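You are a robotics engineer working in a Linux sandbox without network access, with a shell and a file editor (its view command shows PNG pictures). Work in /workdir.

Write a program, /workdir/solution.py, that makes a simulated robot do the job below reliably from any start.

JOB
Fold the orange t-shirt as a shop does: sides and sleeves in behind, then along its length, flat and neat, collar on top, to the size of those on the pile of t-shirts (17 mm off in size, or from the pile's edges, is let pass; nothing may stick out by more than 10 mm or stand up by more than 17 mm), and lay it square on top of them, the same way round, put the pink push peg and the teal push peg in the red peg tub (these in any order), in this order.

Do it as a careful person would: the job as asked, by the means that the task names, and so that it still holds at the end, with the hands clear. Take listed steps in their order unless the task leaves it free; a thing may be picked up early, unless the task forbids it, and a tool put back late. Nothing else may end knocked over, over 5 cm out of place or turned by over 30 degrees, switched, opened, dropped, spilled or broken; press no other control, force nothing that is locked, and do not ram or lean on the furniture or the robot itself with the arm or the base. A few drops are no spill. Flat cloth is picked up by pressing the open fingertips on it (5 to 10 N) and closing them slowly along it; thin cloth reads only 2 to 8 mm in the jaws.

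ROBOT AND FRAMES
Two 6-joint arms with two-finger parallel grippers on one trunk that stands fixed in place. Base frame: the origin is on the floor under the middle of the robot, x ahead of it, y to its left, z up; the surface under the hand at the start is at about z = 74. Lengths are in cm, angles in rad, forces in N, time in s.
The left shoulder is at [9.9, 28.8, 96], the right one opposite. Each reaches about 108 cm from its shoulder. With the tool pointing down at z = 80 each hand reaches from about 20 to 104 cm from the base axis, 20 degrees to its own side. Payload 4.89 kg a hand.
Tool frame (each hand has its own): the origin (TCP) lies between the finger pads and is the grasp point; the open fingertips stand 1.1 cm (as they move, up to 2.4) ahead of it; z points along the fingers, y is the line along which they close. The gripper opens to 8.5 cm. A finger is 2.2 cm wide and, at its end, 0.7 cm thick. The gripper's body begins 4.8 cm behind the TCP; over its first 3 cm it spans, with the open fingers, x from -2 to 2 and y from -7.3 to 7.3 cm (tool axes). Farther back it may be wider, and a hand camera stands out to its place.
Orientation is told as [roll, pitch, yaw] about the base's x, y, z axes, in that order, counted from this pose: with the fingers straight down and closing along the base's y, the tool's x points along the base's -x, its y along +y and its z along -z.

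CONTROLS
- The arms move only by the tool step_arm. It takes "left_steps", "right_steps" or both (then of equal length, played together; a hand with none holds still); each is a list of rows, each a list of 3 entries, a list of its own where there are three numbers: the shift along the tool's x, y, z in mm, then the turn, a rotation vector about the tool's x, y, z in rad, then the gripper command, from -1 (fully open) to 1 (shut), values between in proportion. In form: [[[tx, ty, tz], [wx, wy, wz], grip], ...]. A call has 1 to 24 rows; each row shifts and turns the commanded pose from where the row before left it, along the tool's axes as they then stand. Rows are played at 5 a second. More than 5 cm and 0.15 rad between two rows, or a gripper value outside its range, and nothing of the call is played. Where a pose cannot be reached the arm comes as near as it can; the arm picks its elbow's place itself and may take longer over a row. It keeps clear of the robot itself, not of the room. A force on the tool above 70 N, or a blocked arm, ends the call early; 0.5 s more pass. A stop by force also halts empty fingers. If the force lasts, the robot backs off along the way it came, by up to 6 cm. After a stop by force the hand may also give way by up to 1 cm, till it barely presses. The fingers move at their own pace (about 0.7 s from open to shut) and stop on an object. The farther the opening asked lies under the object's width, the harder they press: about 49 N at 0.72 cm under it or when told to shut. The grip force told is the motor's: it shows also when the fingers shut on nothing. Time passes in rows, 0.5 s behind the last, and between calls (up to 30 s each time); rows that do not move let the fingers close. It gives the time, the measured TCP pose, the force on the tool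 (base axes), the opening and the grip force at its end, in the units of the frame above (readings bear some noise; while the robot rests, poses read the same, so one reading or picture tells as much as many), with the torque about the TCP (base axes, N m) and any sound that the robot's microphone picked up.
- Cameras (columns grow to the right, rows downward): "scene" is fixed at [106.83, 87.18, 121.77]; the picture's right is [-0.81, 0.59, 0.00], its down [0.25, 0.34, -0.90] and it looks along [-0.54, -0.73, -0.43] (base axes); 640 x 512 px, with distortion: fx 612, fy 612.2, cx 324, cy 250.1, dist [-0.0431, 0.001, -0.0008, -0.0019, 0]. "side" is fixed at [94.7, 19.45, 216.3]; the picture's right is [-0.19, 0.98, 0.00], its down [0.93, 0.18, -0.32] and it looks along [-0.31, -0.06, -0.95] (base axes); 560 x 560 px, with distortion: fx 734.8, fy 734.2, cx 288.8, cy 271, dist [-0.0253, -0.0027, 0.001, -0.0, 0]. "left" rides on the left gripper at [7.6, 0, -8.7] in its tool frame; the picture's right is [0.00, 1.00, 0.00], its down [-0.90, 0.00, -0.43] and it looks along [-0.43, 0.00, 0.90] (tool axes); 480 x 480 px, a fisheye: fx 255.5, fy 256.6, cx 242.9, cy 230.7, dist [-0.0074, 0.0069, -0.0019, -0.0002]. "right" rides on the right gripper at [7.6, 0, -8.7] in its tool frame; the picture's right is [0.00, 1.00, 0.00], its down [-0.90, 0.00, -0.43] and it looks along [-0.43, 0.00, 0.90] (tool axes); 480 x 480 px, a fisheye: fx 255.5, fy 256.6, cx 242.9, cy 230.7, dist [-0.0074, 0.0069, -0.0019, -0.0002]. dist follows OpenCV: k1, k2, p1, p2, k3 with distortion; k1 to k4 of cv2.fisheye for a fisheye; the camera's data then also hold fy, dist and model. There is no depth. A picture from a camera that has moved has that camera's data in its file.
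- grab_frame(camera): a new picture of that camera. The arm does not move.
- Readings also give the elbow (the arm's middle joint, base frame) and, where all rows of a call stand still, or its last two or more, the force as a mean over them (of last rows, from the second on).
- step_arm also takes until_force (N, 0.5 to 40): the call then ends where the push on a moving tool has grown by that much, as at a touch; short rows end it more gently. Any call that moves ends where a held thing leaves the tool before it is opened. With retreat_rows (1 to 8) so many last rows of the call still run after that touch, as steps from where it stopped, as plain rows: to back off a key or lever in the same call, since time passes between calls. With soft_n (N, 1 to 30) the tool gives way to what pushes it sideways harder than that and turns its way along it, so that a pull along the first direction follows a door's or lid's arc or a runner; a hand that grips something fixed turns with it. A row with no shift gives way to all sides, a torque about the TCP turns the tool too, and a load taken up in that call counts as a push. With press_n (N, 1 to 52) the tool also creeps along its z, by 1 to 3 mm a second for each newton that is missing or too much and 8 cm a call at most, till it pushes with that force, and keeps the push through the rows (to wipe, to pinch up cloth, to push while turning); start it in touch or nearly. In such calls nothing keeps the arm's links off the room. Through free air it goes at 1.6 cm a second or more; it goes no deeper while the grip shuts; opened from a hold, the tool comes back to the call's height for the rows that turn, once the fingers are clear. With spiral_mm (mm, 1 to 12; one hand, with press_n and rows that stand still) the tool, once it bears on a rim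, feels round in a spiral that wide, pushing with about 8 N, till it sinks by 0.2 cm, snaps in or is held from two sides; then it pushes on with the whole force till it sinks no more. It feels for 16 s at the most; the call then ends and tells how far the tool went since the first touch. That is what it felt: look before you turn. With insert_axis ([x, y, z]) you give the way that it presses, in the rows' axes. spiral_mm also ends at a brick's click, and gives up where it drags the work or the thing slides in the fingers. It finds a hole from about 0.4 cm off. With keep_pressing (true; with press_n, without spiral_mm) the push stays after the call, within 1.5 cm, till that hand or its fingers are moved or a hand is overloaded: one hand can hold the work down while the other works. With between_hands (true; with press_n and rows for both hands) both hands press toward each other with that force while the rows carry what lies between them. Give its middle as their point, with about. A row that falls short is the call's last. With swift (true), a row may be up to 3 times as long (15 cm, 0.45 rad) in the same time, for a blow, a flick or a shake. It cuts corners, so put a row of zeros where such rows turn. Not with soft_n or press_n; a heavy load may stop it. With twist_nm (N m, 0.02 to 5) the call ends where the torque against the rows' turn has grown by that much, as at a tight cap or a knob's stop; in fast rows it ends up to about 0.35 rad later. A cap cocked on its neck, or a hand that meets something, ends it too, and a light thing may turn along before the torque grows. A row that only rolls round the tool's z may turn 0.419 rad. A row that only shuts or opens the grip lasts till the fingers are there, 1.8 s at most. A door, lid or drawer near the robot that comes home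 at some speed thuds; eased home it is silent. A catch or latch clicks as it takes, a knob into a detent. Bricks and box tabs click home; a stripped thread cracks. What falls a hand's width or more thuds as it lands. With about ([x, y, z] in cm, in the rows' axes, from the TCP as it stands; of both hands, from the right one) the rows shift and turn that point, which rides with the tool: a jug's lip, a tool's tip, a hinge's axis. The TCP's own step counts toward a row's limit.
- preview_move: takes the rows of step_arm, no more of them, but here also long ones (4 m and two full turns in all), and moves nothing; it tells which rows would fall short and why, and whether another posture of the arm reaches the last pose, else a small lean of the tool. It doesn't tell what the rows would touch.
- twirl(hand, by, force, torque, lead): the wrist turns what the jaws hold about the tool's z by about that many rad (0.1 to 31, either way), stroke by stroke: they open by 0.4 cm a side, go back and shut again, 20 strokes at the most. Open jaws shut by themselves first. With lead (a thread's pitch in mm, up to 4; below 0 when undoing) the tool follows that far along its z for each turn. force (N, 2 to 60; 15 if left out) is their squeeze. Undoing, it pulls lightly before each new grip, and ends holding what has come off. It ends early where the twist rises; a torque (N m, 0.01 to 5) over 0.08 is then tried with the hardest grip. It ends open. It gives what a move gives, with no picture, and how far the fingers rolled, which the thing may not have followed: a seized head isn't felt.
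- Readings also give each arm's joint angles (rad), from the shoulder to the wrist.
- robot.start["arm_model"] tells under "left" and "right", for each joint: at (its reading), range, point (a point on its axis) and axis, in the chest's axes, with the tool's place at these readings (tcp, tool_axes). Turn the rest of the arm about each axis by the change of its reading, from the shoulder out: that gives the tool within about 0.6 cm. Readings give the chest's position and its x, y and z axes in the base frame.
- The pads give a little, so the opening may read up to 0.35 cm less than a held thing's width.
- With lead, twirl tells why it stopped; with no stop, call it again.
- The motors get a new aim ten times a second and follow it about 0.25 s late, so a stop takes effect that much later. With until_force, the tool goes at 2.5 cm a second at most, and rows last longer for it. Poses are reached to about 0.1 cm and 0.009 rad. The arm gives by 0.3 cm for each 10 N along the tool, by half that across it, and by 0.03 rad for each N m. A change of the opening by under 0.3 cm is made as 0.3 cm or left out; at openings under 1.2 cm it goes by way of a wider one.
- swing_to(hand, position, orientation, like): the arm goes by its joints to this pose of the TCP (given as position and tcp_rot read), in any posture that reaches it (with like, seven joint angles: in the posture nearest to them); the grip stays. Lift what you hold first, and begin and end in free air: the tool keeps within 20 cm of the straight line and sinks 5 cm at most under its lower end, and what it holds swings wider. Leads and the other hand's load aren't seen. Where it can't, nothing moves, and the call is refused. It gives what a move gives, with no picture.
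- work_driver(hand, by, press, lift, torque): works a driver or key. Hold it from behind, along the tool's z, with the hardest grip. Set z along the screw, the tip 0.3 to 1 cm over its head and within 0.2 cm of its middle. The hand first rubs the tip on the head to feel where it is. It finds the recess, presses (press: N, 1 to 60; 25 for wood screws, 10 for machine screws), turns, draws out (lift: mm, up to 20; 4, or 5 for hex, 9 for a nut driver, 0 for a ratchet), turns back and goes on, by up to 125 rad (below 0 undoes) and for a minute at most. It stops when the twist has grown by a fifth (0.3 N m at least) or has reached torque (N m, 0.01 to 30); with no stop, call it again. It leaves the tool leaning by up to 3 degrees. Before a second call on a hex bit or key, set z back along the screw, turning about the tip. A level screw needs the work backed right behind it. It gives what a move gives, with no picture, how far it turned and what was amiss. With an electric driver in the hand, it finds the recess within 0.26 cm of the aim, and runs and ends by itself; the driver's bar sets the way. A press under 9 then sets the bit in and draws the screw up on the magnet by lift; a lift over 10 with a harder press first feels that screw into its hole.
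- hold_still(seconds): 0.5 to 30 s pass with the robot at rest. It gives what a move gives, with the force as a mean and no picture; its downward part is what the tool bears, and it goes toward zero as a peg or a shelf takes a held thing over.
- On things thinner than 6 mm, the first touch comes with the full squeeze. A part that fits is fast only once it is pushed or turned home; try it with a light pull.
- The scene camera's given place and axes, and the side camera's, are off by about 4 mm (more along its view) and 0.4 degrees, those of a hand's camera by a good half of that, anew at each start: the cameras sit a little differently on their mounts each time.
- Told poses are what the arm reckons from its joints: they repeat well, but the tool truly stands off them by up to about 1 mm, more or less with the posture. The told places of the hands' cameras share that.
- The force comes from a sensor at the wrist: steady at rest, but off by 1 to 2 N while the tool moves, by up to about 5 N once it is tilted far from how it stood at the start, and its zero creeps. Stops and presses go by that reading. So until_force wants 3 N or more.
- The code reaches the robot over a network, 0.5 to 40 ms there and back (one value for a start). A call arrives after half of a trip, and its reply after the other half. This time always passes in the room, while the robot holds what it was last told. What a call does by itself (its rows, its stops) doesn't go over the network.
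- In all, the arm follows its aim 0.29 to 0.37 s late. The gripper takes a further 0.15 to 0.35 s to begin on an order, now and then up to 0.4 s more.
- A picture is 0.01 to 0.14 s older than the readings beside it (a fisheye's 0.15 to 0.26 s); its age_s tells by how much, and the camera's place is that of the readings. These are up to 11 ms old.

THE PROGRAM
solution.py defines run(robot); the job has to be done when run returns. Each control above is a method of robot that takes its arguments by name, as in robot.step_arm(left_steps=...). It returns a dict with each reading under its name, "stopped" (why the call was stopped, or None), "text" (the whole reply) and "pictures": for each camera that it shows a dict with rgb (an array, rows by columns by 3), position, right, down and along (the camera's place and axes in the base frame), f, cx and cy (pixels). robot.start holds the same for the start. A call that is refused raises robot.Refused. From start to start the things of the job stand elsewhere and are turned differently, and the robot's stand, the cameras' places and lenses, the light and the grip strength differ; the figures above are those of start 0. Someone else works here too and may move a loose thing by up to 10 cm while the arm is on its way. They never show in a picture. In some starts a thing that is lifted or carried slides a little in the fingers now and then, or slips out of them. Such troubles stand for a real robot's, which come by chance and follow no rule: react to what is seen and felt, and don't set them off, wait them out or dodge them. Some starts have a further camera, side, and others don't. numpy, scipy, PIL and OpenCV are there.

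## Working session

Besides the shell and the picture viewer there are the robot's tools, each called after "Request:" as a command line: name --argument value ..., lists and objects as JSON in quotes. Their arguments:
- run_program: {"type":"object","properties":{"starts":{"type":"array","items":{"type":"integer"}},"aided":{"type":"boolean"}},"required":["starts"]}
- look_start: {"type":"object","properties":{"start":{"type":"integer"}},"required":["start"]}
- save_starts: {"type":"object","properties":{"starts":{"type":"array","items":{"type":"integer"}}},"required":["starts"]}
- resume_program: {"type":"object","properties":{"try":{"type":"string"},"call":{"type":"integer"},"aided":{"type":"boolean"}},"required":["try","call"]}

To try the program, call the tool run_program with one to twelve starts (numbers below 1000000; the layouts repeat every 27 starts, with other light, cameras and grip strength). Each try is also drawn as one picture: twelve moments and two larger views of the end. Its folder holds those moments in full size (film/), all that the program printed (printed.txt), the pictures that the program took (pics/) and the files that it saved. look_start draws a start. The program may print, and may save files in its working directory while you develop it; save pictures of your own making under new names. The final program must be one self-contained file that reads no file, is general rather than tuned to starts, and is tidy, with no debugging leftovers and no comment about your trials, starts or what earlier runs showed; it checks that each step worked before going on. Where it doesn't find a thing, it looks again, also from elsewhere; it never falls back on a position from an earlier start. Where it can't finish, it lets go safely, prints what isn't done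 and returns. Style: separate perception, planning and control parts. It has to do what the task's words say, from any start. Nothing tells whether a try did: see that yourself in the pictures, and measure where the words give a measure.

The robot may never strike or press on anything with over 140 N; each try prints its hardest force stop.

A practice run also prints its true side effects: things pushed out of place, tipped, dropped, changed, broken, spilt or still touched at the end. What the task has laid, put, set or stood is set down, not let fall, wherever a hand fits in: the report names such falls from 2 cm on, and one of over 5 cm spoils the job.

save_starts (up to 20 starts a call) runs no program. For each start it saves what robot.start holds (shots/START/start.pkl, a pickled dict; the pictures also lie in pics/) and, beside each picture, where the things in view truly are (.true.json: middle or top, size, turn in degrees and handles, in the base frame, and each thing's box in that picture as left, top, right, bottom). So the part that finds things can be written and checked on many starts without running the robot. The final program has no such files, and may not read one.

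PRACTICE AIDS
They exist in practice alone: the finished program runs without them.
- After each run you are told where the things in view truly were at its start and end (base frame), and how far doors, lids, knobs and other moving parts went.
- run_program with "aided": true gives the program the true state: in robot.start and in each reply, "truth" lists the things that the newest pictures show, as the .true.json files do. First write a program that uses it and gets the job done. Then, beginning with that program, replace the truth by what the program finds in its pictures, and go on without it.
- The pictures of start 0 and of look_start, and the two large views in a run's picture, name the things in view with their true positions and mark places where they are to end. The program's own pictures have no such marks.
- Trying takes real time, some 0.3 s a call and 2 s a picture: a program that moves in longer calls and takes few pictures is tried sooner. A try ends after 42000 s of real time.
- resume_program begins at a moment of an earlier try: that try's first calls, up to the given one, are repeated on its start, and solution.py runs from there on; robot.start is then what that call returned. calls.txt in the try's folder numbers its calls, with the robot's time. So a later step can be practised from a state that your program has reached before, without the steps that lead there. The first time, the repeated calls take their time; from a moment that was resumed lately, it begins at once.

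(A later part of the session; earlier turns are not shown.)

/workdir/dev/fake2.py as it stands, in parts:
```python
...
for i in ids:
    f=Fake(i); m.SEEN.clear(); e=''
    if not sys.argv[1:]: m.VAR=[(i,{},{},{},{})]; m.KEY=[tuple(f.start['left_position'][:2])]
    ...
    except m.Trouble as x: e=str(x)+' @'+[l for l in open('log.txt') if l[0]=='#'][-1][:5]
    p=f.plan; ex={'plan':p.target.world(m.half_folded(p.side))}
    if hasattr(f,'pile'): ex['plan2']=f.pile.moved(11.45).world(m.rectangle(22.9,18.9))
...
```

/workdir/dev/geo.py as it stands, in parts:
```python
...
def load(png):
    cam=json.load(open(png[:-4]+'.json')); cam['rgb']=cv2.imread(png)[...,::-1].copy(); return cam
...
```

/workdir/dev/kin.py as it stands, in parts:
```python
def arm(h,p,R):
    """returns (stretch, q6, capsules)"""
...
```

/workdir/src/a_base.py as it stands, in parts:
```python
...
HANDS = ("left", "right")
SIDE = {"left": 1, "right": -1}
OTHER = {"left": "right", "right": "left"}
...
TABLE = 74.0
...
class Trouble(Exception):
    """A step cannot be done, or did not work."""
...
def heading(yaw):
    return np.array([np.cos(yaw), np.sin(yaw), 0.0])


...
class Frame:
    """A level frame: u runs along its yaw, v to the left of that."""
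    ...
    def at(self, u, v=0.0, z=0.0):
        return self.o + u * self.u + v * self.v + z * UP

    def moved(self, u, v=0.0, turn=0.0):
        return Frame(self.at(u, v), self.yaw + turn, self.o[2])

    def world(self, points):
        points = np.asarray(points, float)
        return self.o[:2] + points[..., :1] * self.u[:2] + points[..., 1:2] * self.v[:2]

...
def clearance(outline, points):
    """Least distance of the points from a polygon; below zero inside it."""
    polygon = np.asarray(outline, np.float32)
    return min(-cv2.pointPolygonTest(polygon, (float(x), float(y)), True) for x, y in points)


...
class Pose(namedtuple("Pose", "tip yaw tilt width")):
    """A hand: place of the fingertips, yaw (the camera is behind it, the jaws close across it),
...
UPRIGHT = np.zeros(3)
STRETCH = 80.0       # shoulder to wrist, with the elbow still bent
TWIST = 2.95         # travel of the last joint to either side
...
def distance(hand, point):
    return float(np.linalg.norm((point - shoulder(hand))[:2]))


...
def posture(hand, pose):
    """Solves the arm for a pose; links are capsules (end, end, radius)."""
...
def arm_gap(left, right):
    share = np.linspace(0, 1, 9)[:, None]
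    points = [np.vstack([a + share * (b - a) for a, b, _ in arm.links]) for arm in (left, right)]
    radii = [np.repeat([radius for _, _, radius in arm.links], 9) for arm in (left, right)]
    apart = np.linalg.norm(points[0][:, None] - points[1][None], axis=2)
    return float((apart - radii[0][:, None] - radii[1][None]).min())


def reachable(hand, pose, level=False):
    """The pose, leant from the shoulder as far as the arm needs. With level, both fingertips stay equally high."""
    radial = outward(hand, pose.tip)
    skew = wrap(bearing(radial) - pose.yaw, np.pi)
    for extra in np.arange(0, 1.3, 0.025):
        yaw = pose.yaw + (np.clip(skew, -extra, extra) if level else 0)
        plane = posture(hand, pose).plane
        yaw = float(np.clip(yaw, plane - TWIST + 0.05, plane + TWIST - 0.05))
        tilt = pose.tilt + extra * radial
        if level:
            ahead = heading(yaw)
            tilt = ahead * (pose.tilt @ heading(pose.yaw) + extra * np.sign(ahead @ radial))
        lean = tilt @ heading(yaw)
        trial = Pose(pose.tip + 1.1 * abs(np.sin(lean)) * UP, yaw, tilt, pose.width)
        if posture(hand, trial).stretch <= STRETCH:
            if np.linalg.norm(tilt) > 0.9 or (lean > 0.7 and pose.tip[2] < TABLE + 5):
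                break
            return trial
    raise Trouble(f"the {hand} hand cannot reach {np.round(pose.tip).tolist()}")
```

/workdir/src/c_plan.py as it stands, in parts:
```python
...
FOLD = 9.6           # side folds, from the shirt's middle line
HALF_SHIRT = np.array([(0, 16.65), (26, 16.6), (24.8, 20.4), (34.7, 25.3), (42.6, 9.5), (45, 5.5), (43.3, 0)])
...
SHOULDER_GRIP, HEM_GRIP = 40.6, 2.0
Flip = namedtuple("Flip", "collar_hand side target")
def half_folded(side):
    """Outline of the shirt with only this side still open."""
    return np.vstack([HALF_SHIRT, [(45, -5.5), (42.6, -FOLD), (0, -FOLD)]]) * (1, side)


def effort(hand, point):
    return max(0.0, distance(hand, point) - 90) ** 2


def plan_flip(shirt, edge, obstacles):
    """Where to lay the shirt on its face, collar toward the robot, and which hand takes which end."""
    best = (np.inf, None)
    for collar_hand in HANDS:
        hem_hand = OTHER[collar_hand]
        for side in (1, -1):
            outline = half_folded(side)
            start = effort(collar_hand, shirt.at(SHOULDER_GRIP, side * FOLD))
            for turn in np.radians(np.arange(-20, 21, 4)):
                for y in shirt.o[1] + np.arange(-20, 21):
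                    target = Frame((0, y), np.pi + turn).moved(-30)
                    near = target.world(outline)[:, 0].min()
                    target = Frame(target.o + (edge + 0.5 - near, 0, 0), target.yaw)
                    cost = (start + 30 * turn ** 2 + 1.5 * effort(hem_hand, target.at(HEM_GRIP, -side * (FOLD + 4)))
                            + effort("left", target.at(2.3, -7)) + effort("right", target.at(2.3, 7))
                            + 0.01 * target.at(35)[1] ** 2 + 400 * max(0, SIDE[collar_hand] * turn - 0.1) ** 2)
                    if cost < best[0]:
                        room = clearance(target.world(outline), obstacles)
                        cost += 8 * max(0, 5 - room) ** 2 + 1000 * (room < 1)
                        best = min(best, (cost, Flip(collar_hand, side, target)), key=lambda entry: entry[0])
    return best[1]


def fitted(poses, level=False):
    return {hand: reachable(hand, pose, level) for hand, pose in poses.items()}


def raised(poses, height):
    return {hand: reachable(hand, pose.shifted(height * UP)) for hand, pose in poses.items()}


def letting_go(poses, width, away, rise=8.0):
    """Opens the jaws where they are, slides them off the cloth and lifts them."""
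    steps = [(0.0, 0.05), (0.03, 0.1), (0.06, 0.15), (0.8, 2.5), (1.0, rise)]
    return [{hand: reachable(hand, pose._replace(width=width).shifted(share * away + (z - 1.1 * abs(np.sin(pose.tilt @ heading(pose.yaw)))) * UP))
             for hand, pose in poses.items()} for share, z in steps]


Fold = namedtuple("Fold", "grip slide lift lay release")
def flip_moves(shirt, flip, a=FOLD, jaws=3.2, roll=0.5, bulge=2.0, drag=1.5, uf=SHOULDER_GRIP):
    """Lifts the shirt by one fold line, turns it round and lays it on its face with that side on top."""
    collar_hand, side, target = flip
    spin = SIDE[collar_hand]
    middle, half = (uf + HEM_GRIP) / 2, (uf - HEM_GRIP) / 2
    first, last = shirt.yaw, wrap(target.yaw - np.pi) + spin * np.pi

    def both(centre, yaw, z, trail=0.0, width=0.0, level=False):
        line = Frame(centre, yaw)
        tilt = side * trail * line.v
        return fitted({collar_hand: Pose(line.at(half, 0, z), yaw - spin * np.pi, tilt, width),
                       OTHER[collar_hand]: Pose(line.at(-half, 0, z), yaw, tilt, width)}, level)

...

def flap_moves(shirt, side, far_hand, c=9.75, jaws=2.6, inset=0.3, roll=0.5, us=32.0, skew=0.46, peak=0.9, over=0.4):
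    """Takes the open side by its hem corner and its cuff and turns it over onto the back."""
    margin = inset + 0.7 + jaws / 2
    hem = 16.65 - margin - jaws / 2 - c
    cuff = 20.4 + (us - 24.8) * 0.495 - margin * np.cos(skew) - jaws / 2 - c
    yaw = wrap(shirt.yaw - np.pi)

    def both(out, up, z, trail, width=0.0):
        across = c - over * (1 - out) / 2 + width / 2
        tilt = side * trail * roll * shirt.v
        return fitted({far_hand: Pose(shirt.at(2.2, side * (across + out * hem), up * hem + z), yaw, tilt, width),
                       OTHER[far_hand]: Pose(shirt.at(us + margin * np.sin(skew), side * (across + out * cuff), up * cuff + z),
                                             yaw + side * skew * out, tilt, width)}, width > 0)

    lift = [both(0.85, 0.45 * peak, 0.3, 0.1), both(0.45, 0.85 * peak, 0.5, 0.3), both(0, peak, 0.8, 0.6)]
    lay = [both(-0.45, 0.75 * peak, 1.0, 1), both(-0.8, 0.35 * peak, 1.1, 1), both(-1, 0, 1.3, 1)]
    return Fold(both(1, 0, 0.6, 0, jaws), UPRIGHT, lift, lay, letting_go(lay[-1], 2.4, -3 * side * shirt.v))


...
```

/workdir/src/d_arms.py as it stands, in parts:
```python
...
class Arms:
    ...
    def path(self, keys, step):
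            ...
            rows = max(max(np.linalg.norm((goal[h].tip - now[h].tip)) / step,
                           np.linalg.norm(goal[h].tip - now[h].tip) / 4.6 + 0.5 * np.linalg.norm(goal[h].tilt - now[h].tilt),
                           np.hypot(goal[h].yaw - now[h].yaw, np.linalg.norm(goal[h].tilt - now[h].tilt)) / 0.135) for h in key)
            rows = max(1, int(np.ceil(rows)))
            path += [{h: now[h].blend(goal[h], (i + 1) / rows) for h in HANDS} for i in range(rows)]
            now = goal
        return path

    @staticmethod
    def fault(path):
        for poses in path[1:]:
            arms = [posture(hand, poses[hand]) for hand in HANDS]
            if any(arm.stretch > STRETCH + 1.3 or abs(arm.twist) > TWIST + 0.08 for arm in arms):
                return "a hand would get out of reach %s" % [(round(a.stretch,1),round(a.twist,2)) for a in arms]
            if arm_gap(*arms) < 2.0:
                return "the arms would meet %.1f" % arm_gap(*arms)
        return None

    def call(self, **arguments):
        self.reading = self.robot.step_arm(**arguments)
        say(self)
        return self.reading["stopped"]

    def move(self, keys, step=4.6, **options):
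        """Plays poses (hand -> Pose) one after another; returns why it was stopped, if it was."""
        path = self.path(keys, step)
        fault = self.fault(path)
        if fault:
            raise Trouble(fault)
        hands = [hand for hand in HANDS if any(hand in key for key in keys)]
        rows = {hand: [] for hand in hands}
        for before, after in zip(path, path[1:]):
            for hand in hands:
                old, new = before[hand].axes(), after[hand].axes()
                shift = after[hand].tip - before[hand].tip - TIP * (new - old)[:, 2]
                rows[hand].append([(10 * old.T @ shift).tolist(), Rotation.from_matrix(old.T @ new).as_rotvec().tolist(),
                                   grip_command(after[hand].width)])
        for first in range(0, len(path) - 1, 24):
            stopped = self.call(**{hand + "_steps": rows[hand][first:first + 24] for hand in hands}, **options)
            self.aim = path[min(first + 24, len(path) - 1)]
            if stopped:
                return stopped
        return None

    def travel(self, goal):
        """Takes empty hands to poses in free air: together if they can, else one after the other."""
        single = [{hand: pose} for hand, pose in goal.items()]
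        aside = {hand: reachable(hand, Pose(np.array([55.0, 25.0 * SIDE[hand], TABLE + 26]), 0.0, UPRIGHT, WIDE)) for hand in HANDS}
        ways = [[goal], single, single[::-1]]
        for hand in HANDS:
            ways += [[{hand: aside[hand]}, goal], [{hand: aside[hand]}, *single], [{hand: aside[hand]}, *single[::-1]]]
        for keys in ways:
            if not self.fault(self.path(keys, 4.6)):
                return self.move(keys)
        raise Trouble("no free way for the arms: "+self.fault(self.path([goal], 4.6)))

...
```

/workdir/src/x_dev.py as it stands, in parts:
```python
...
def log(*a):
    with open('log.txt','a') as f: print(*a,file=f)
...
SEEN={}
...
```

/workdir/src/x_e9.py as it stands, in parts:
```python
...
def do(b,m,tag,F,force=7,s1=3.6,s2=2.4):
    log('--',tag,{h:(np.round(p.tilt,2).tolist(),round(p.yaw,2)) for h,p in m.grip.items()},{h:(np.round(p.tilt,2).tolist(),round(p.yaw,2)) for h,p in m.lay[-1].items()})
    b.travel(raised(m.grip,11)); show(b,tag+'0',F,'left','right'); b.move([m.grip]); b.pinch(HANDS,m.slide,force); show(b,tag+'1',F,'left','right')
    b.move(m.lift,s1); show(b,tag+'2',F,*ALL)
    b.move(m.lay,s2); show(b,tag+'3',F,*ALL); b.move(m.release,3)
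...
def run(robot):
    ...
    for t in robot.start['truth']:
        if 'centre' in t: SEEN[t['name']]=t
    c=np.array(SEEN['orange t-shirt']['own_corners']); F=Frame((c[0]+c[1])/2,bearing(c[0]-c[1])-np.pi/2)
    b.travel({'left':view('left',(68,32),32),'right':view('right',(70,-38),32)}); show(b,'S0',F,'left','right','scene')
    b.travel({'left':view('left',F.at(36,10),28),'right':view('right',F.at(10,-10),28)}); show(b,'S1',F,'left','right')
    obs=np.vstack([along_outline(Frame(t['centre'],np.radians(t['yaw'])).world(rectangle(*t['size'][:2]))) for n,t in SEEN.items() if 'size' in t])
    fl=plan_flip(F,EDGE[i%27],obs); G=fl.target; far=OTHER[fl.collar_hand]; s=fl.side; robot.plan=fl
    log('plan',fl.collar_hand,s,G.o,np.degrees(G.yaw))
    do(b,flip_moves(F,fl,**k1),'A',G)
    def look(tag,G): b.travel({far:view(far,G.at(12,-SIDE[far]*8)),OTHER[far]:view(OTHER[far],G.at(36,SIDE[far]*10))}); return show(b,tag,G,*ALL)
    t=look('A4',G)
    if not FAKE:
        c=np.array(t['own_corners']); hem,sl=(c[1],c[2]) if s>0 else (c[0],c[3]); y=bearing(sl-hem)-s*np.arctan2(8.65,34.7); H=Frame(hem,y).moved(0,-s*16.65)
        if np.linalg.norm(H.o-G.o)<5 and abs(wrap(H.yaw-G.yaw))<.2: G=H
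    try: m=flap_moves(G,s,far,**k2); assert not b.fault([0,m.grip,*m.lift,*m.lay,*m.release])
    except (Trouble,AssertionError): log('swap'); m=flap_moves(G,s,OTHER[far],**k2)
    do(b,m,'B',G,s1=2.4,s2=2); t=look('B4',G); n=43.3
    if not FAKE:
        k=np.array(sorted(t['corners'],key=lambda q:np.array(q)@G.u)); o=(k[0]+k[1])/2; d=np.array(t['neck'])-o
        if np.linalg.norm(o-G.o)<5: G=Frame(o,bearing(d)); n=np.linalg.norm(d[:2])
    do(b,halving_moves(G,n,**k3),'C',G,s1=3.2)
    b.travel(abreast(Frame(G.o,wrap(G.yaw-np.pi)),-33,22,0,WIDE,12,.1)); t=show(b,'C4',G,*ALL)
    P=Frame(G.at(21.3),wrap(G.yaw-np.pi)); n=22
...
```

```bash
cd /workdir; python3 - <<'E'
import re
s=open('src/c_plan.py').read()
a=s.index('def effort('); b=s.index('def fitted(')
s=s[:a]+'''def effort(hand, point):
    """Grows with the lean that a hand needs to get to a point."""
    return max(0.0, distance(hand, point) + 0.009 * (point[2] - TABLE) ** 2 - 90) ** 2


def flip_options(shirt, edge, obstacles):
    """Places to lay the shirt on its face, collar toward the robot, and which hand takes which end; easiest first."""
    options = []
    for collar_hand in HANDS:
        hem_hand = OTHER[collar_hand]
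        for side in (1, -1):
            outline = half_folded(side)
            start = effort(collar_hand, shirt.at(SHOULDER_GRIP, side * FOLD))
            for turn in np.radians(np.arange(-20, 21, 4)):
                for y in shirt.o[1] + np.arange(-21, 22, 1.5):
                    target = Frame((0, y), np.pi + turn).moved(-30)
                    target = Frame(target.o + (edge + 0.5 - target.world(outline)[:, 0].min(), 0, 0), target.yaw)
                    cost = (start + 30 * turn ** 2 + 0.01 * target.at(35)[1] ** 2
                            + 1000 * max(0, SIDE[collar_hand] * turn - 0.1) ** 2
                            + effort(hem_hand, target.at(HEM_GRIP, -side * (FOLD + 2)))
                            + 0.5 * effort(hem_hand, target.at(HEM_GRIP, side * 17, 25))
                            + 0.5 * effort(collar_hand, target.at(SHOULDER_GRIP, side * 27, 35))
                            + 1.5 * (effort("left", target.at(2.3, -7)) + effort("right", target.at(2.3, 7))))
                    room = clearance(target.world(outline), obstacles)
                    if room > 1:
                        options.append((cost + 8 * max(0, 5 - room) ** 2, Flip(collar_hand, side, target)))
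    return [flip for _, flip in sorted(options, key=lambda option: option[0])]


def workable(make, *arguments, **kw):
    """The moves of a fold, or None if the arms cannot play them."""
    try:
        fold = make(*arguments, **kw)
    except Trouble as e:
        WHY.append(str(e))
        return None
    f=fault([fold.grip, *fold.lift, *fold.lay, *fold.release], 0.8)
    if f: WHY.append(make.__name__+f)
    return None if f else fold
WHY=[]

def plan_flap(shirt, side, **kw):
    hands = sorted(HANDS, key=lambda hand: distance(hand, shirt.at(2, side * 10)))
    return workable(flap_moves, shirt, side, hands[0], **kw) or workable(flap_moves, shirt, side, hands[1], **kw)


def plan_flip(shirt, edge, obstacles):
    for n,flip in enumerate(flip_options(shirt, edge, obstacles)[:150]):
        if (workable(flip_moves, shirt, flip) and plan_flap(flip.target, flip.side)
                and workable(halving_moves, flip.target, 43.3)):
            log('option',n,WHY[:3])
            return flip
    raise Trouble("no room within reach to turn the shirt over"+str(WHY[:3]))


'''+s[b:]
a=s.index('    def both(centre, yaw, z, trail'); b=s.index('def flap_moves')
s=s[:a]+'''    def both(pivot, yaw, z, trail=0.0, width=0.0, splay=0.0):
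        line = Frame(pivot, yaw)
        tilt = side * trail * line.v
        return fitted({collar_hand: Pose(line.at(uf - tip_u, 0, z), yaw - spin * np.pi, tilt - splay * line.u, width),
                       OTHER[collar_hand]: Pose(line.at(HEM_GRIP - tip_u, 0, z), yaw, tilt, width)}, width > 0)

    length = tip_v + a - jaws / 2
    top = length + 2.0
    lift = [both(shirt.at(tip_u - back, side * (a - inward)), first, z) for back, inward, z in ((0, 2, 7), (1, 8, 20))]
    hung, landing = shirt.at(middle - 3, side * (a - 12)), target.at(tip_u, side * (tip_v + drag + 1))
    unturned = 0.25 * spin
    centre = landing - (tip_u - middle) * heading(last - unturned)
    for t in np.linspace(0, 1, 9):
        yaw = first + (last - unturned - first) * t
        pivot = hung + (centre - hung) * t ** 2 - (4 * np.sin(np.pi * t), 0, 0) + (tip_u - middle) * heading(yaw)
        lift.append(both(pivot, yaw, top, splay=0.3 * t))
    lay = []
    for t in (0, 0.12, 0.25, 0.42, 0.6, 0.8, 0.92, 1):
        lead = bulge * np.sin(np.pi * t) ** 0.7
        across = tip_v - length * t - lead + drag * (1 - t) - 0.3
        lay.append(both(target.at(tip_u, side * across), last - unturned * max(0, 0.8 - t / 0.3),
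                        length * (1 - t) + lead / 2 + 1.3 * t, roll * t ** 2, splay=0.3 * (1 - t / 2)))
    grip = both(shirt.at(tip_u, side * a), first, 0.6, 0, jaws)
    return Fold(grip, UPRIGHT, lift, lay, letting_go(lay[-1], 2.2, -2 * side * target.v))


'''+s[b:]
s=s.replace("middle, half = (uf + HEM_GRIP) / 2, (uf - HEM_GRIP) / 2","middle, (tip_u, tip_v) = (uf + HEM_GRIP) / 2, HALF_SHIRT[3]")
open('src/c_plan.py','w').write(s)
s=open('src/d_arms.py').read()
a=s.index('    @staticmethod'); b=s.index('    def call(')
s=s[:a]+s[b:]
s=s.replace("fault = self.fault(path)\n        if fault:\n            raise Trouble(fault)","problem = fault(path[1:])\n        if problem:\n            raise Trouble(problem)").replace("self.fault(self.path(keys, 4.6))","fault(self.path(keys, 4.6)[1:])").replace("self.fault(self.path([goal], 4.6))","fault(self.path([goal], 4.6)[1:])")
open('src/d_arms.py','w').write(s)
s=open('src/a_base.py').read()
s=s.replace('def reachable(','''def fault(path, margin=0.0):
    """Why the arms cannot take up these pairs of poses, or None."""
    for n,poses in enumerate(path):
        arms = [posture(hand, poses[hand]) for hand in HANDS]
        if any(arm.stretch > STRETCH + 1.3 or abs(arm.twist) > TWIST + 0.08 for arm in arms):
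            return "a hand would get out of reach %s" % [(round(a.stretch,1),round(a.twist,2)) for a in arms]
        if arm_gap(*arms) < 2.0 + margin:
            return "the arms would meet %.1f %d" % (arm_gap(*arms),n)
    return None


def reachable(''')
open('src/a_base.py','w').write(s)
s=open('src/x_e9.py').read()
s=re.sub(r"    try: m=flap_moves.*\n.*\n","    m=plan_flap(G,s,**k2) or plan_flap(G,s)\n",s)
s=s.replace("not b.fault([0,","not fault([").replace("do(b,flip_moves(F,fl,**k1)","do(b,workable(flip_moves,F,fl,**k1) or flip_moves(F,fl)")
open('src/x_e9.py','w').write(s)
s=open('dev/fake2.py').read()
s=s.replace("m.SEEN.clear();","m.SEEN.clear(); m.WHY.clear();").replace("    p=f.plan;","    if not hasattr(f,'plan'): print(i,e); continue\n    p=f.plan;")
open('dev/fake2.py','w').write(s)
E
cat src/a_base.py src/c_plan.py src/d_arms.py src/x_dev.py src/x_e9.py > solution.py; time python3 dev/fake2.py; grep -E '^(option|plan|--|virt)' /tmp/fk/log.txt | cut -c1-230 | head -60
```

```text
0 right -1 t 98 [] 
1 no room within reach to turn the shirt over['the left hand cannot reach [101.0, -1.0, 75.0]', 'the left hand cannot reach [101.0, -3.0, 75.0]', 'the right hand cannot reach [102.0, 3.0, 78.0]'] @# S1 
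2 left 1 t 92 [] 
3 left 1 t 92 [] 
4 no room within reach to turn the shirt over['the left hand cannot reach [99.0, -8.0, 109.0]', 'the left hand cannot reach [99.0, -8.0, 109.0]', 'the left hand cannot reach [99.0, -8.0, 109.0]'] @# S1 
5 left 1 t 96 [] 
6 left 1 t 91 [] 
7 left 1 t 91 [] 
8 left 1 t 92 [] 
9 left 1 t 91 [] 
10 left 1 t 92 [] 
11 no room within reach to turn the shirt over['flip_movesthe arms would meet -3.1 11', 'flip_movesthe arms would meet -3.7 11', 'flip_movesthe arms would meet -4.0 11'] @# S1 
12 right -1 t 97 [(31, 'L79.8 q2.87 g2.9')] 
13 left 1 t 95 [] 
14 left 1 t 92 [] 
15 right -1 t 95 [] 
16 left 1 t 92 [] 
17 no room within reach to turn the shirt over['the right hand cannot reach [101.0, 7.0, 75.0]', 'the right hand cannot reach [101.0, 5.0, 75.0]', 'the right hand cannot reach [101.0, 7.0, 78.0]'] @# S1 
18 left 1 t 91 [] 
19 left 1 t 92 [] 
20 left 1 t 95 [] 
21 left 1 t 91 [] 
22 left 1 t 92 [] 
23 right -1 t 97 [(13, 'L80.0 q2.89 g2.9')] 
24 left 1 t 92 [] 
25 left 1 t 91 [] 
26 left 1 t 91 [] 
option 19 ['flip_movesthe arms would meet -2.3 11', 'flip_movesthe arms would meet -1.5 11', 'flip_movesthe arms would meet -2.3 11']
plan right -1 [91.46015633  5.73735072 74.        ] 192.0
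-- A {'right': ([0.15, 0.01, -0.0], 3.19), 'left': ([0.0, 0.0, 0.0], 0.12)} {'right': ([0.04, 0.52, 0.0], 0.21), 'left': ([0.41, 0.22, 0.0], -2.93)}
-- B {'left': ([0.0, 0.0, 0.0], 0.21), 'right': ([0.0, -0.0, 0.0], -0.25)} {'left': ([0.06, 0.43, 0.0], 0.21), 'right': ([-0.1, 0.49, 0.0], 0.67)}
-- C {'left': ([0.06, -0.27, 0.0], -1.36), 'right': ([-0.03, 0.4, 0.0], 1.66)} {'left': ([0.55, -0.17, 0.0], -1.36), 'right': ([0.43, 0.38, 0.0], 1.78)}
-- T {'left': ([0.06, -0.27, 0.0], -1.36), 'right': ([-0.06, 0.27, 0.0], 1.78)} {'left': ([0.23, -0.33, 0.0], -1.02), 'right': ([-0.15, 0.24, 0.0], 2.12)}
option 7 ['flip_movesthe arms would meet -1.7 11', 'flip_movesthe arms would meet -0.8 11', 'flip_movesthe arms would meet 1.0 11']
plan left 1 [ 86.07278177 -10.26912067  74.        ] 164.0
-- A {'left': ([0.05, 0.0, -0.0], -3.12), 'right': ([0.0, 0.0, 0.0], 0.07)} {'left': ([0.01, -0.52, 0.0], -0.28), 'right': ([0.15, -0.34, 0.0], 2.86)}
-- B {'right': ([0.0, -0.0, 0.0], -0.28), 'left': ([0.0, 0.0, 0.0], 0.18)} {'right': ([-0.14, -0.48, 0.0], -0.28), 'left': ([-0.14, -0.48, 0.0], -0.74)}
-- C {'left': ([-0.08, -0.27, 0.0], -1.85), 'right': ([0.08, 0.27, 0.0], 1.29)} {'left': ([0.4, -0.41, 0.0], -1.85), 'right': ([0.56, 0.13, 0.0], 1.29)}
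virtual pile
-- T {'left': ([-0.08, -0.27, 0.0], -1.85), 'right': ([0.08, 0.27, 0.0], 1.29)} {'left': ([-0.0, -0.28, 0.0], -1.57), 'right': ([0.0, 0.28, 0.0], 1.57)}
option 2 ['the left hand cannot reach [96.0, 4.0, 75.0]', 'the left hand cannot reach [96.0, 5.0, 75.0]']
plan left 1 [95.46727872 -0.5106043  74.        ] 160.0
-- A {'left': ([0.07, 0.01, -0.0], -3.03), 'right': ([0.0, 0.0, 0.0], 0.12)} {'left': ([-0.03, -0.52, 0.0], -0.35), 'right': ([0.7, 0.01, 0.0], 2.79)}
-- B {'right': ([0.0, -0.0, 0.0], -0.35), 'left': ([0.0, 0.0, 0.0], 0.11)} {'right': ([0.24, -0.29, 0.0], -0.35), 'left': ([-0.17, -0.47, 0.0], -0.81)}
-- C {'left': ([0.03, -0.68, 0.0], -1.52), 'right': ([0.1, 0.26, 0.0], 1.22)} {'left': ([0.37, -0.43, 0.0], -1.92), 'right': ([0.57, 0.09, 0.0], 1.22)}
virtual pile
-- T {'left': ([-0.1, -0.26, 0.0], -1.92), 'right': ([0.1, 0.26, 0.0], 1.22)} {'left': ([-0.0, -0.28, 0.0], -1.57), 'right': ([0.07, 0.31, 0.0], 1.57)}
option 75 ['flip_movesthe arms would meet 2.7 0', 'flip_movesthe arms would meet 2.7 0', 'flip_movesthe arms would meet 2.7 0']
plan left 1 [85.46727872  0.9893957  74.        ] 160.0
-- A {'left': ([-0.0, -0.0, 0.0], -3.02), 'right': ([0.0, 0.0, 0.0], 0.12)} {'left': ([-0.03, -0.52, 0.0], -0.35), 'right': ([0.33, -0.15, 0.0], 2.79)}
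-- B {'right': ([0.0, -0.0, 0.0], -0.35), 'left': ([0.0, 0.0, 0.0], 0.11)} {'right': ([-0.04, -0.4, 0.0], -0.35), 'left': ([-0.17, -0.47, 0.0], -0.81)}
-- C {'left': ([-0.1, -0.26, 0.0], -1.92), 'right': ([0.1, 0.26, 0.0], 1.22)} {'left': ([0.37, -0.43, 0.0], -1.92), 'right': ([0.57, 0.09, 0.0], 1.22)}
-- T {'left': ([-0.1, -0.26, 0.0], -1.92), 'right': ([0.1, 0.26, 0.0], 1.22)} {'left': ([0.14, -0.24, 0.0], -1.05), 'right': ([-0.14, 0.24, 0.0], 2.09)}
option 7 ['flip_movesthe arms would meet -0.9 11', 'flip_movesthe arms would meet -1.8 11', 'flip_movesthe arms would meet 0.9 11']
plan left 1 [ 86.07278177 -10.46912067  74.        ] 164.0
-- A {'left': ([-0.0, -0.0, 0.0], -2.91), 'right': ([0.0, 0.0, 0.0], 0.23)} {'left': ([0.01, -0.52, 0.0], -0.28), 'right': ([0.15, -0.34, 0.0], 2.86)}
-- B {'right': ([0.0, -0.0, 0.0], -0.28), 'left': ([0.0, 0.0, 0.0], 0.18)} {'right': ([-0.14, -0.48, 0.0], -0.28), 'left': ([-0.14, -0.48, 0.0], -0.74)}
-- C {'left': ([-0.08, -0.27, 0.0], -1.85), 'right': ([0.08, 0.27, 0.0], 1.29)} {'left': ([0.4, -0.41, 0.0], -1.85), 'right': ([0.56, 0.13, 0.0], 1.29)}
virtual pile
-- T {'left': ([-0.08, -0.27, 0.0], -1.85), 'right': ([0.08, 0.27, 0.0], 1.29)} {'left': ([-0.0, -0.28, 0.0], -1.57), 'right': ([0.0, 0.28, 0.0], 1.57)}
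option 0 []
plan left 1 [86.07278177 -8.66912067 74.        ] 164.0
-- A {'left': ([-0.0, -0.0, 0.0], -2.96), 'right': ([0.0, 0.0, 0.0], 0.18)} {'left': ([0.01, -0.52, 0.0], -0.28), 'right': ([0.19, -0.31, 0.0], 2.86)}
-- B {'right': ([0.0, -0.0, 0.0], -0.28), 'left': ([0.0, 0.0, 0.0], 0.18)} {'right': ([-0.14, -0.48, 0.0], -0.28), 'left': ([-0.14, -0.48, 0.0], -0.74)}
-- C {'left': ([-0.08, -0.27, 0.0], -1.85), 'right': ([0.08, 0.27, 0.0], 1.29)} {'left': ([0.4, -0.41, 0.0], -1.85), 'right': ([0.56, 0.13, 0.0], 1.29)}
virtual pile
-- T {'left': ([-0.08, -0.27, 0.0], -1.85), 'right': ([0.08, 0.27, 0.0], 1.29)} {'left': ([-0.0, -0.28, 0.0], -1.57), 'right': ([0.0, 0.28, 0.0], 1.57)}
option 2 ['the left hand cannot reach [96.0, 4.0, 75.0]', 'the left hand cannot reach [96.0, 5.0, 75.0]']
plan left 1 [96.46015633 -2.48735072 74.        ] 168.0
-- A {'left': ([0.07, 0.01, -0.0], -3.03), 'right': ([0.0, 0.0, 0.0], 0.12)} {'left': ([0.04, -0.52, 0.0], -0.21), 'right': ([0.67, -0.08, 0.0], 2.93)}
-- B {'right': ([0.0, -0.0, 0.0], -0.21), 'left': ([0.0, 0.0, 0.0], 0.25)} {'right': ([0.29, -0.33, 0.0], -0.21), 'left': ([-0.1, -0.49, 0.0], -0.67)}
-- C {'left': ([0.07, -0.6, 0.0], -1.46), 'right': ([0.06, 0.27, 0.0], 1.36)} {'left': ([0.43, -0.38, 0.0], -1.78), 'right': ([0.55, 0.17, 0.0], 1.36)}
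virtual pile
-- T {'left': ([-0.06, -0.27, 0.0], -1.78), 'right': ([0.06, 0.27, 0.0], 1.36)} {'left': ([-0.0, -0.28, 0.0], -1.57), 'right': ([0.0, 0.28, 0.0], 1.57)}
option 2 ['the left hand cannot reach [96.0, 0.0, 75.0]', 'the left hand cannot reach [96.0, 2.0, 75.0]']
plan left 1 [96.07278177 -4.91912067 74.        ] 164.0
-- A {'left': ([0.22, 0.01, -0.0], -3.08), 'right': ([0.0, 0.0, 0.0], 0.16)} {'left': ([0.01, -0.52, 0.0], -0.28), 'right': ([0.62, -0.1, 0.0], 2.86)}
-- B {'right': ([0.0, -0.0, 0.0], -0.28), 'left': ([0.0, 0.0, 0.0], 0.18)} {'right': ([0.21, -0.35, 0.0], -0.28), 'left': ([-0.14, -0.48, 0.0], -0.74)}
-- C {'left': ([0.08, -0.68, 0.0], -1.45), 'right': ([0.08, 0.27, 0.0], 1.29)} {'left': ([0.4, -0.41, 0.0], -1.85), 'right': ([0.56, 0.13, 0.0], 1.29)}
virtual pile
-- T {'left': ([-0.08, -0.27, 0.0], -1.85), 'right': ([0.08, 0.27, 0.0], 1.29)} {'left': ([-0.0, -0.28, 0.0], -1.57), 'right': ([0.0, 0.28, 0.0], 1.57)}
option 5 ['the left hand cannot reach [96.0, 1.0, 75.0]', 'the left hand cannot reach [96.0, 2.0, 75.0]', 'the left hand cannot reach [96.0, -1.0, 75.0]']
plan left 1 [96.07278177 -4.51912067 74.        ] 164.0
-- A {'left': ([0.22, 0.02, -0.0], -3.05), 'right': ([0.0, -0.0, 0.0], -0.02)} {'left': ([0.01, -0.52, 0.0], -0.28), 'right': ([0.62, -0.1, 0.0], 2.86)}
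-- B {'right': ([0.0, -0.0, 0.0], -0.28), 'left': ([0.0, 0.0, 0.0], 0.18)} {'right': ([0.21, -0.35, 0.0], -0.28), 'left': ([-0.14, -0.48, 0.0], -0.74)}
-- C {'left': ([0.08, -0.68, 0.0], -1.45), 'right': ([0.08, 0.27, 0.0], 1.29)} {'left': ([0.4, -0.41, 0.0], -1.85), 'right': ([0.56, 0.13, 0.0], 1.29)}
virtual pile
real	1m40.286s
user	1m38.406s
sys	0m0.511s
```

```bash
cd /workdir; awk '/^[0-9]+ \{/{printf "\n%s ",$1} /^virtual/{printf "V"} /^-- T/{sub(/.*\} \{/,""); printf "%s",$0}' /tmp/fk/log.txt; echo
cat > dev/mkvar.py <<'E'
import pickle,sys
VAR=eval(open(sys.argv[1]).read())
print('VAR=',VAR); print('KEY=',[tuple(pickle.load(open(f'/workdir/shots/{v[0]}/start.pkl','rb'))['left_position'][:2]) for v in VAR])
E
```

```text
0 'left': ([0.23, -0.33, 0.0], -1.02), 'right': ([-0.15, 0.24, 0.0], 2.12)}
1 
2 V'left': ([-0.0, -0.28, 0.0], -1.57), 'right': ([0.0, 0.28, 0.0], 1.57)}
3 V'left': ([-0.0, -0.28, 0.0], -1.57), 'right': ([0.07, 0.31, 0.0], 1.57)}
4 
5 'left': ([0.14, -0.24, 0.0], -1.05), 'right': ([-0.14, 0.24, 0.0], 2.09)}
6 V'left': ([-0.0, -0.28, 0.0], -1.57), 'right': ([0.0, 0.28, 0.0], 1.57)}
7 V'left': ([-0.0, -0.28, 0.0], -1.57), 'right': ([0.0, 0.28, 0.0], 1.57)}
8 V'left': ([-0.0, -0.28, 0.0], -1.57), 'right': ([0.0, 0.28, 0.0], 1.57)}
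9 V'left': ([-0.0, -0.28, 0.0], -1.57), 'right': ([0.0, 0.28, 0.0], 1.57)}
10 V'left': ([-0.0, -0.28, 0.0], -1.57), 'right': ([0.0, 0.28, 0.0], 1.57)}
11 
12 'left': ([0.42, -0.54, 0.0], -1.37), 'right': ([-0.05, 0.27, 0.0], 1.77)}
13 'left': ([0.44, -0.54, 0.0], -1.03), 'right': ([-0.14, 0.24, 0.0], 2.11)}
14 V'left': ([-0.0, -0.28, 0.0], -1.57), 'right': ([0.0, 0.28, 0.0], 1.57)}
15 V'left': ([-0.0, -0.28, 0.0], -1.57), 'right': ([0.0, 0.28, 0.0], 1.57)}
16 V'left': ([-0.0, -0.28, 0.0], -1.57), 'right': ([0.04, 0.3, 0.0], 1.57)}
17 
18 V'left': ([-0.0, -0.28, 0.0], -1.57), 'right': ([0.0, 0.28, 0.0], 1.57)}
19 V'left': ([-0.0, -0.28, 0.0], -1.57), 'right': ([0.0, 0.28, 0.0], 1.57)}
20 'left': ([0.16, -0.44, 0.0], -1.59), 'right': ([0.0, 0.28, 0.0], 1.55)}
21 V'left': ([-0.0, -0.28, 0.0], -1.57), 'right': ([0.0, 0.28, 0.0], 1.57)}
22 V'left': ([-0.0, -0.28, 0.0], -1.57), 'right': ([0.0, 0.28, 0.0], 1.57)}
23 'left': ([0.28, -0.57, 0.0], -1.8), 'right': ([0.06, 0.27, 0.0], 1.34)}
24 V'left': ([-0.0, -0.28, 0.0], -1.57), 'right': ([0.0, 0.28, 0.0], 1.57)}
25 V'left': ([-0.0, -0.28, 0.0], -1.57), 'right': ([0.0, 0.28, 0.0], 1.57)}
26 V'left': ([-0.0, -0.28, 0.0], -1.57), 'right': ([0.0, 0.28, 0.0], 1.57)}
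```

```bash
cd /workdir; cat > dev/v9.txt <<'E'
[(5,{},{},{},{}),
(32,dict(bulge=0.5),dict(roll=0),dict(pitch=0),dict(pitch=-.3,brush=0)),
(59,dict(bulge=3.5,drag=3),dict(peak=.7),dict(peak=.7),dict(jaws=4.5,back=.6)),
(86,dict(roll=0),dict(jaws=3.2,inset=0),dict(short=.6),dict(pitch=.4,brush=0)),
(0,dict(a=9.3),dict(c=9.4,skew=0,us=33),dict(pitch=.7),dict(slide=1.5,back=.6,jaws=4)),
(12,dict(uf=41.2),dict(over=.8),dict(spread=7.6,short=2),dict(spread=7.6,back=2.2,jaws=4)),
(13,{},dict(inset=.8),dict(inset=.8),dict(force=10,brush=2)),
(20,dict(jaws=2.6),dict(us=30.5),dict(short=2),dict(jaws=2.8,back=1.8,drag=4)),
(23,{},dict(us=33.2),{},dict(jaws=4,back=1.2,slide=-1.2)),
(7,dict(roll=.8),dict(roll=.8),dict(short=2.5),dict(jaws=5,back=2,pitch=.4)),
(9,{},{},dict(short=1),dict(jaws=3,back=.8,pitch=-.5,brush=1)),
(16,dict(uf=39.6),dict(peak=1),dict(peak=.95),dict(jaws=4,back=1.4,r0=.15,drag=1))]
E
python3 dev/mkvar.py dev/v9.txt > src/x_var.py; cat src/a_base.py src/c_plan.py src/d_arms.py src/x_dev.py src/x_e9.py src/x_var.py > solution.py; python3 dev/fake2.py 5 32 59 86 0 12 13 20 23 7 9 16; grep -c virt /tmp/fk/log.txt
```

```text
5 left 1 t 96 [] 
32 left 1 t 95 [] 
59 left 1 t 95 [] 
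86 left 1 t 95 [] 
0 right -1 t 98 [] 
12 right -1 t 96 [(31, 'L79.8 q2.87 g2.8')] 
13 left 1 t 95 [] 
20 left 1 t 94 [] 
23 right -1 t 98 [(13, 'L80.0 q2.89 g2.9')] 
7 left 1 t 91 [] 
9 left 1 t 92 [] 
16 left 1 t 92 [] 
3
```

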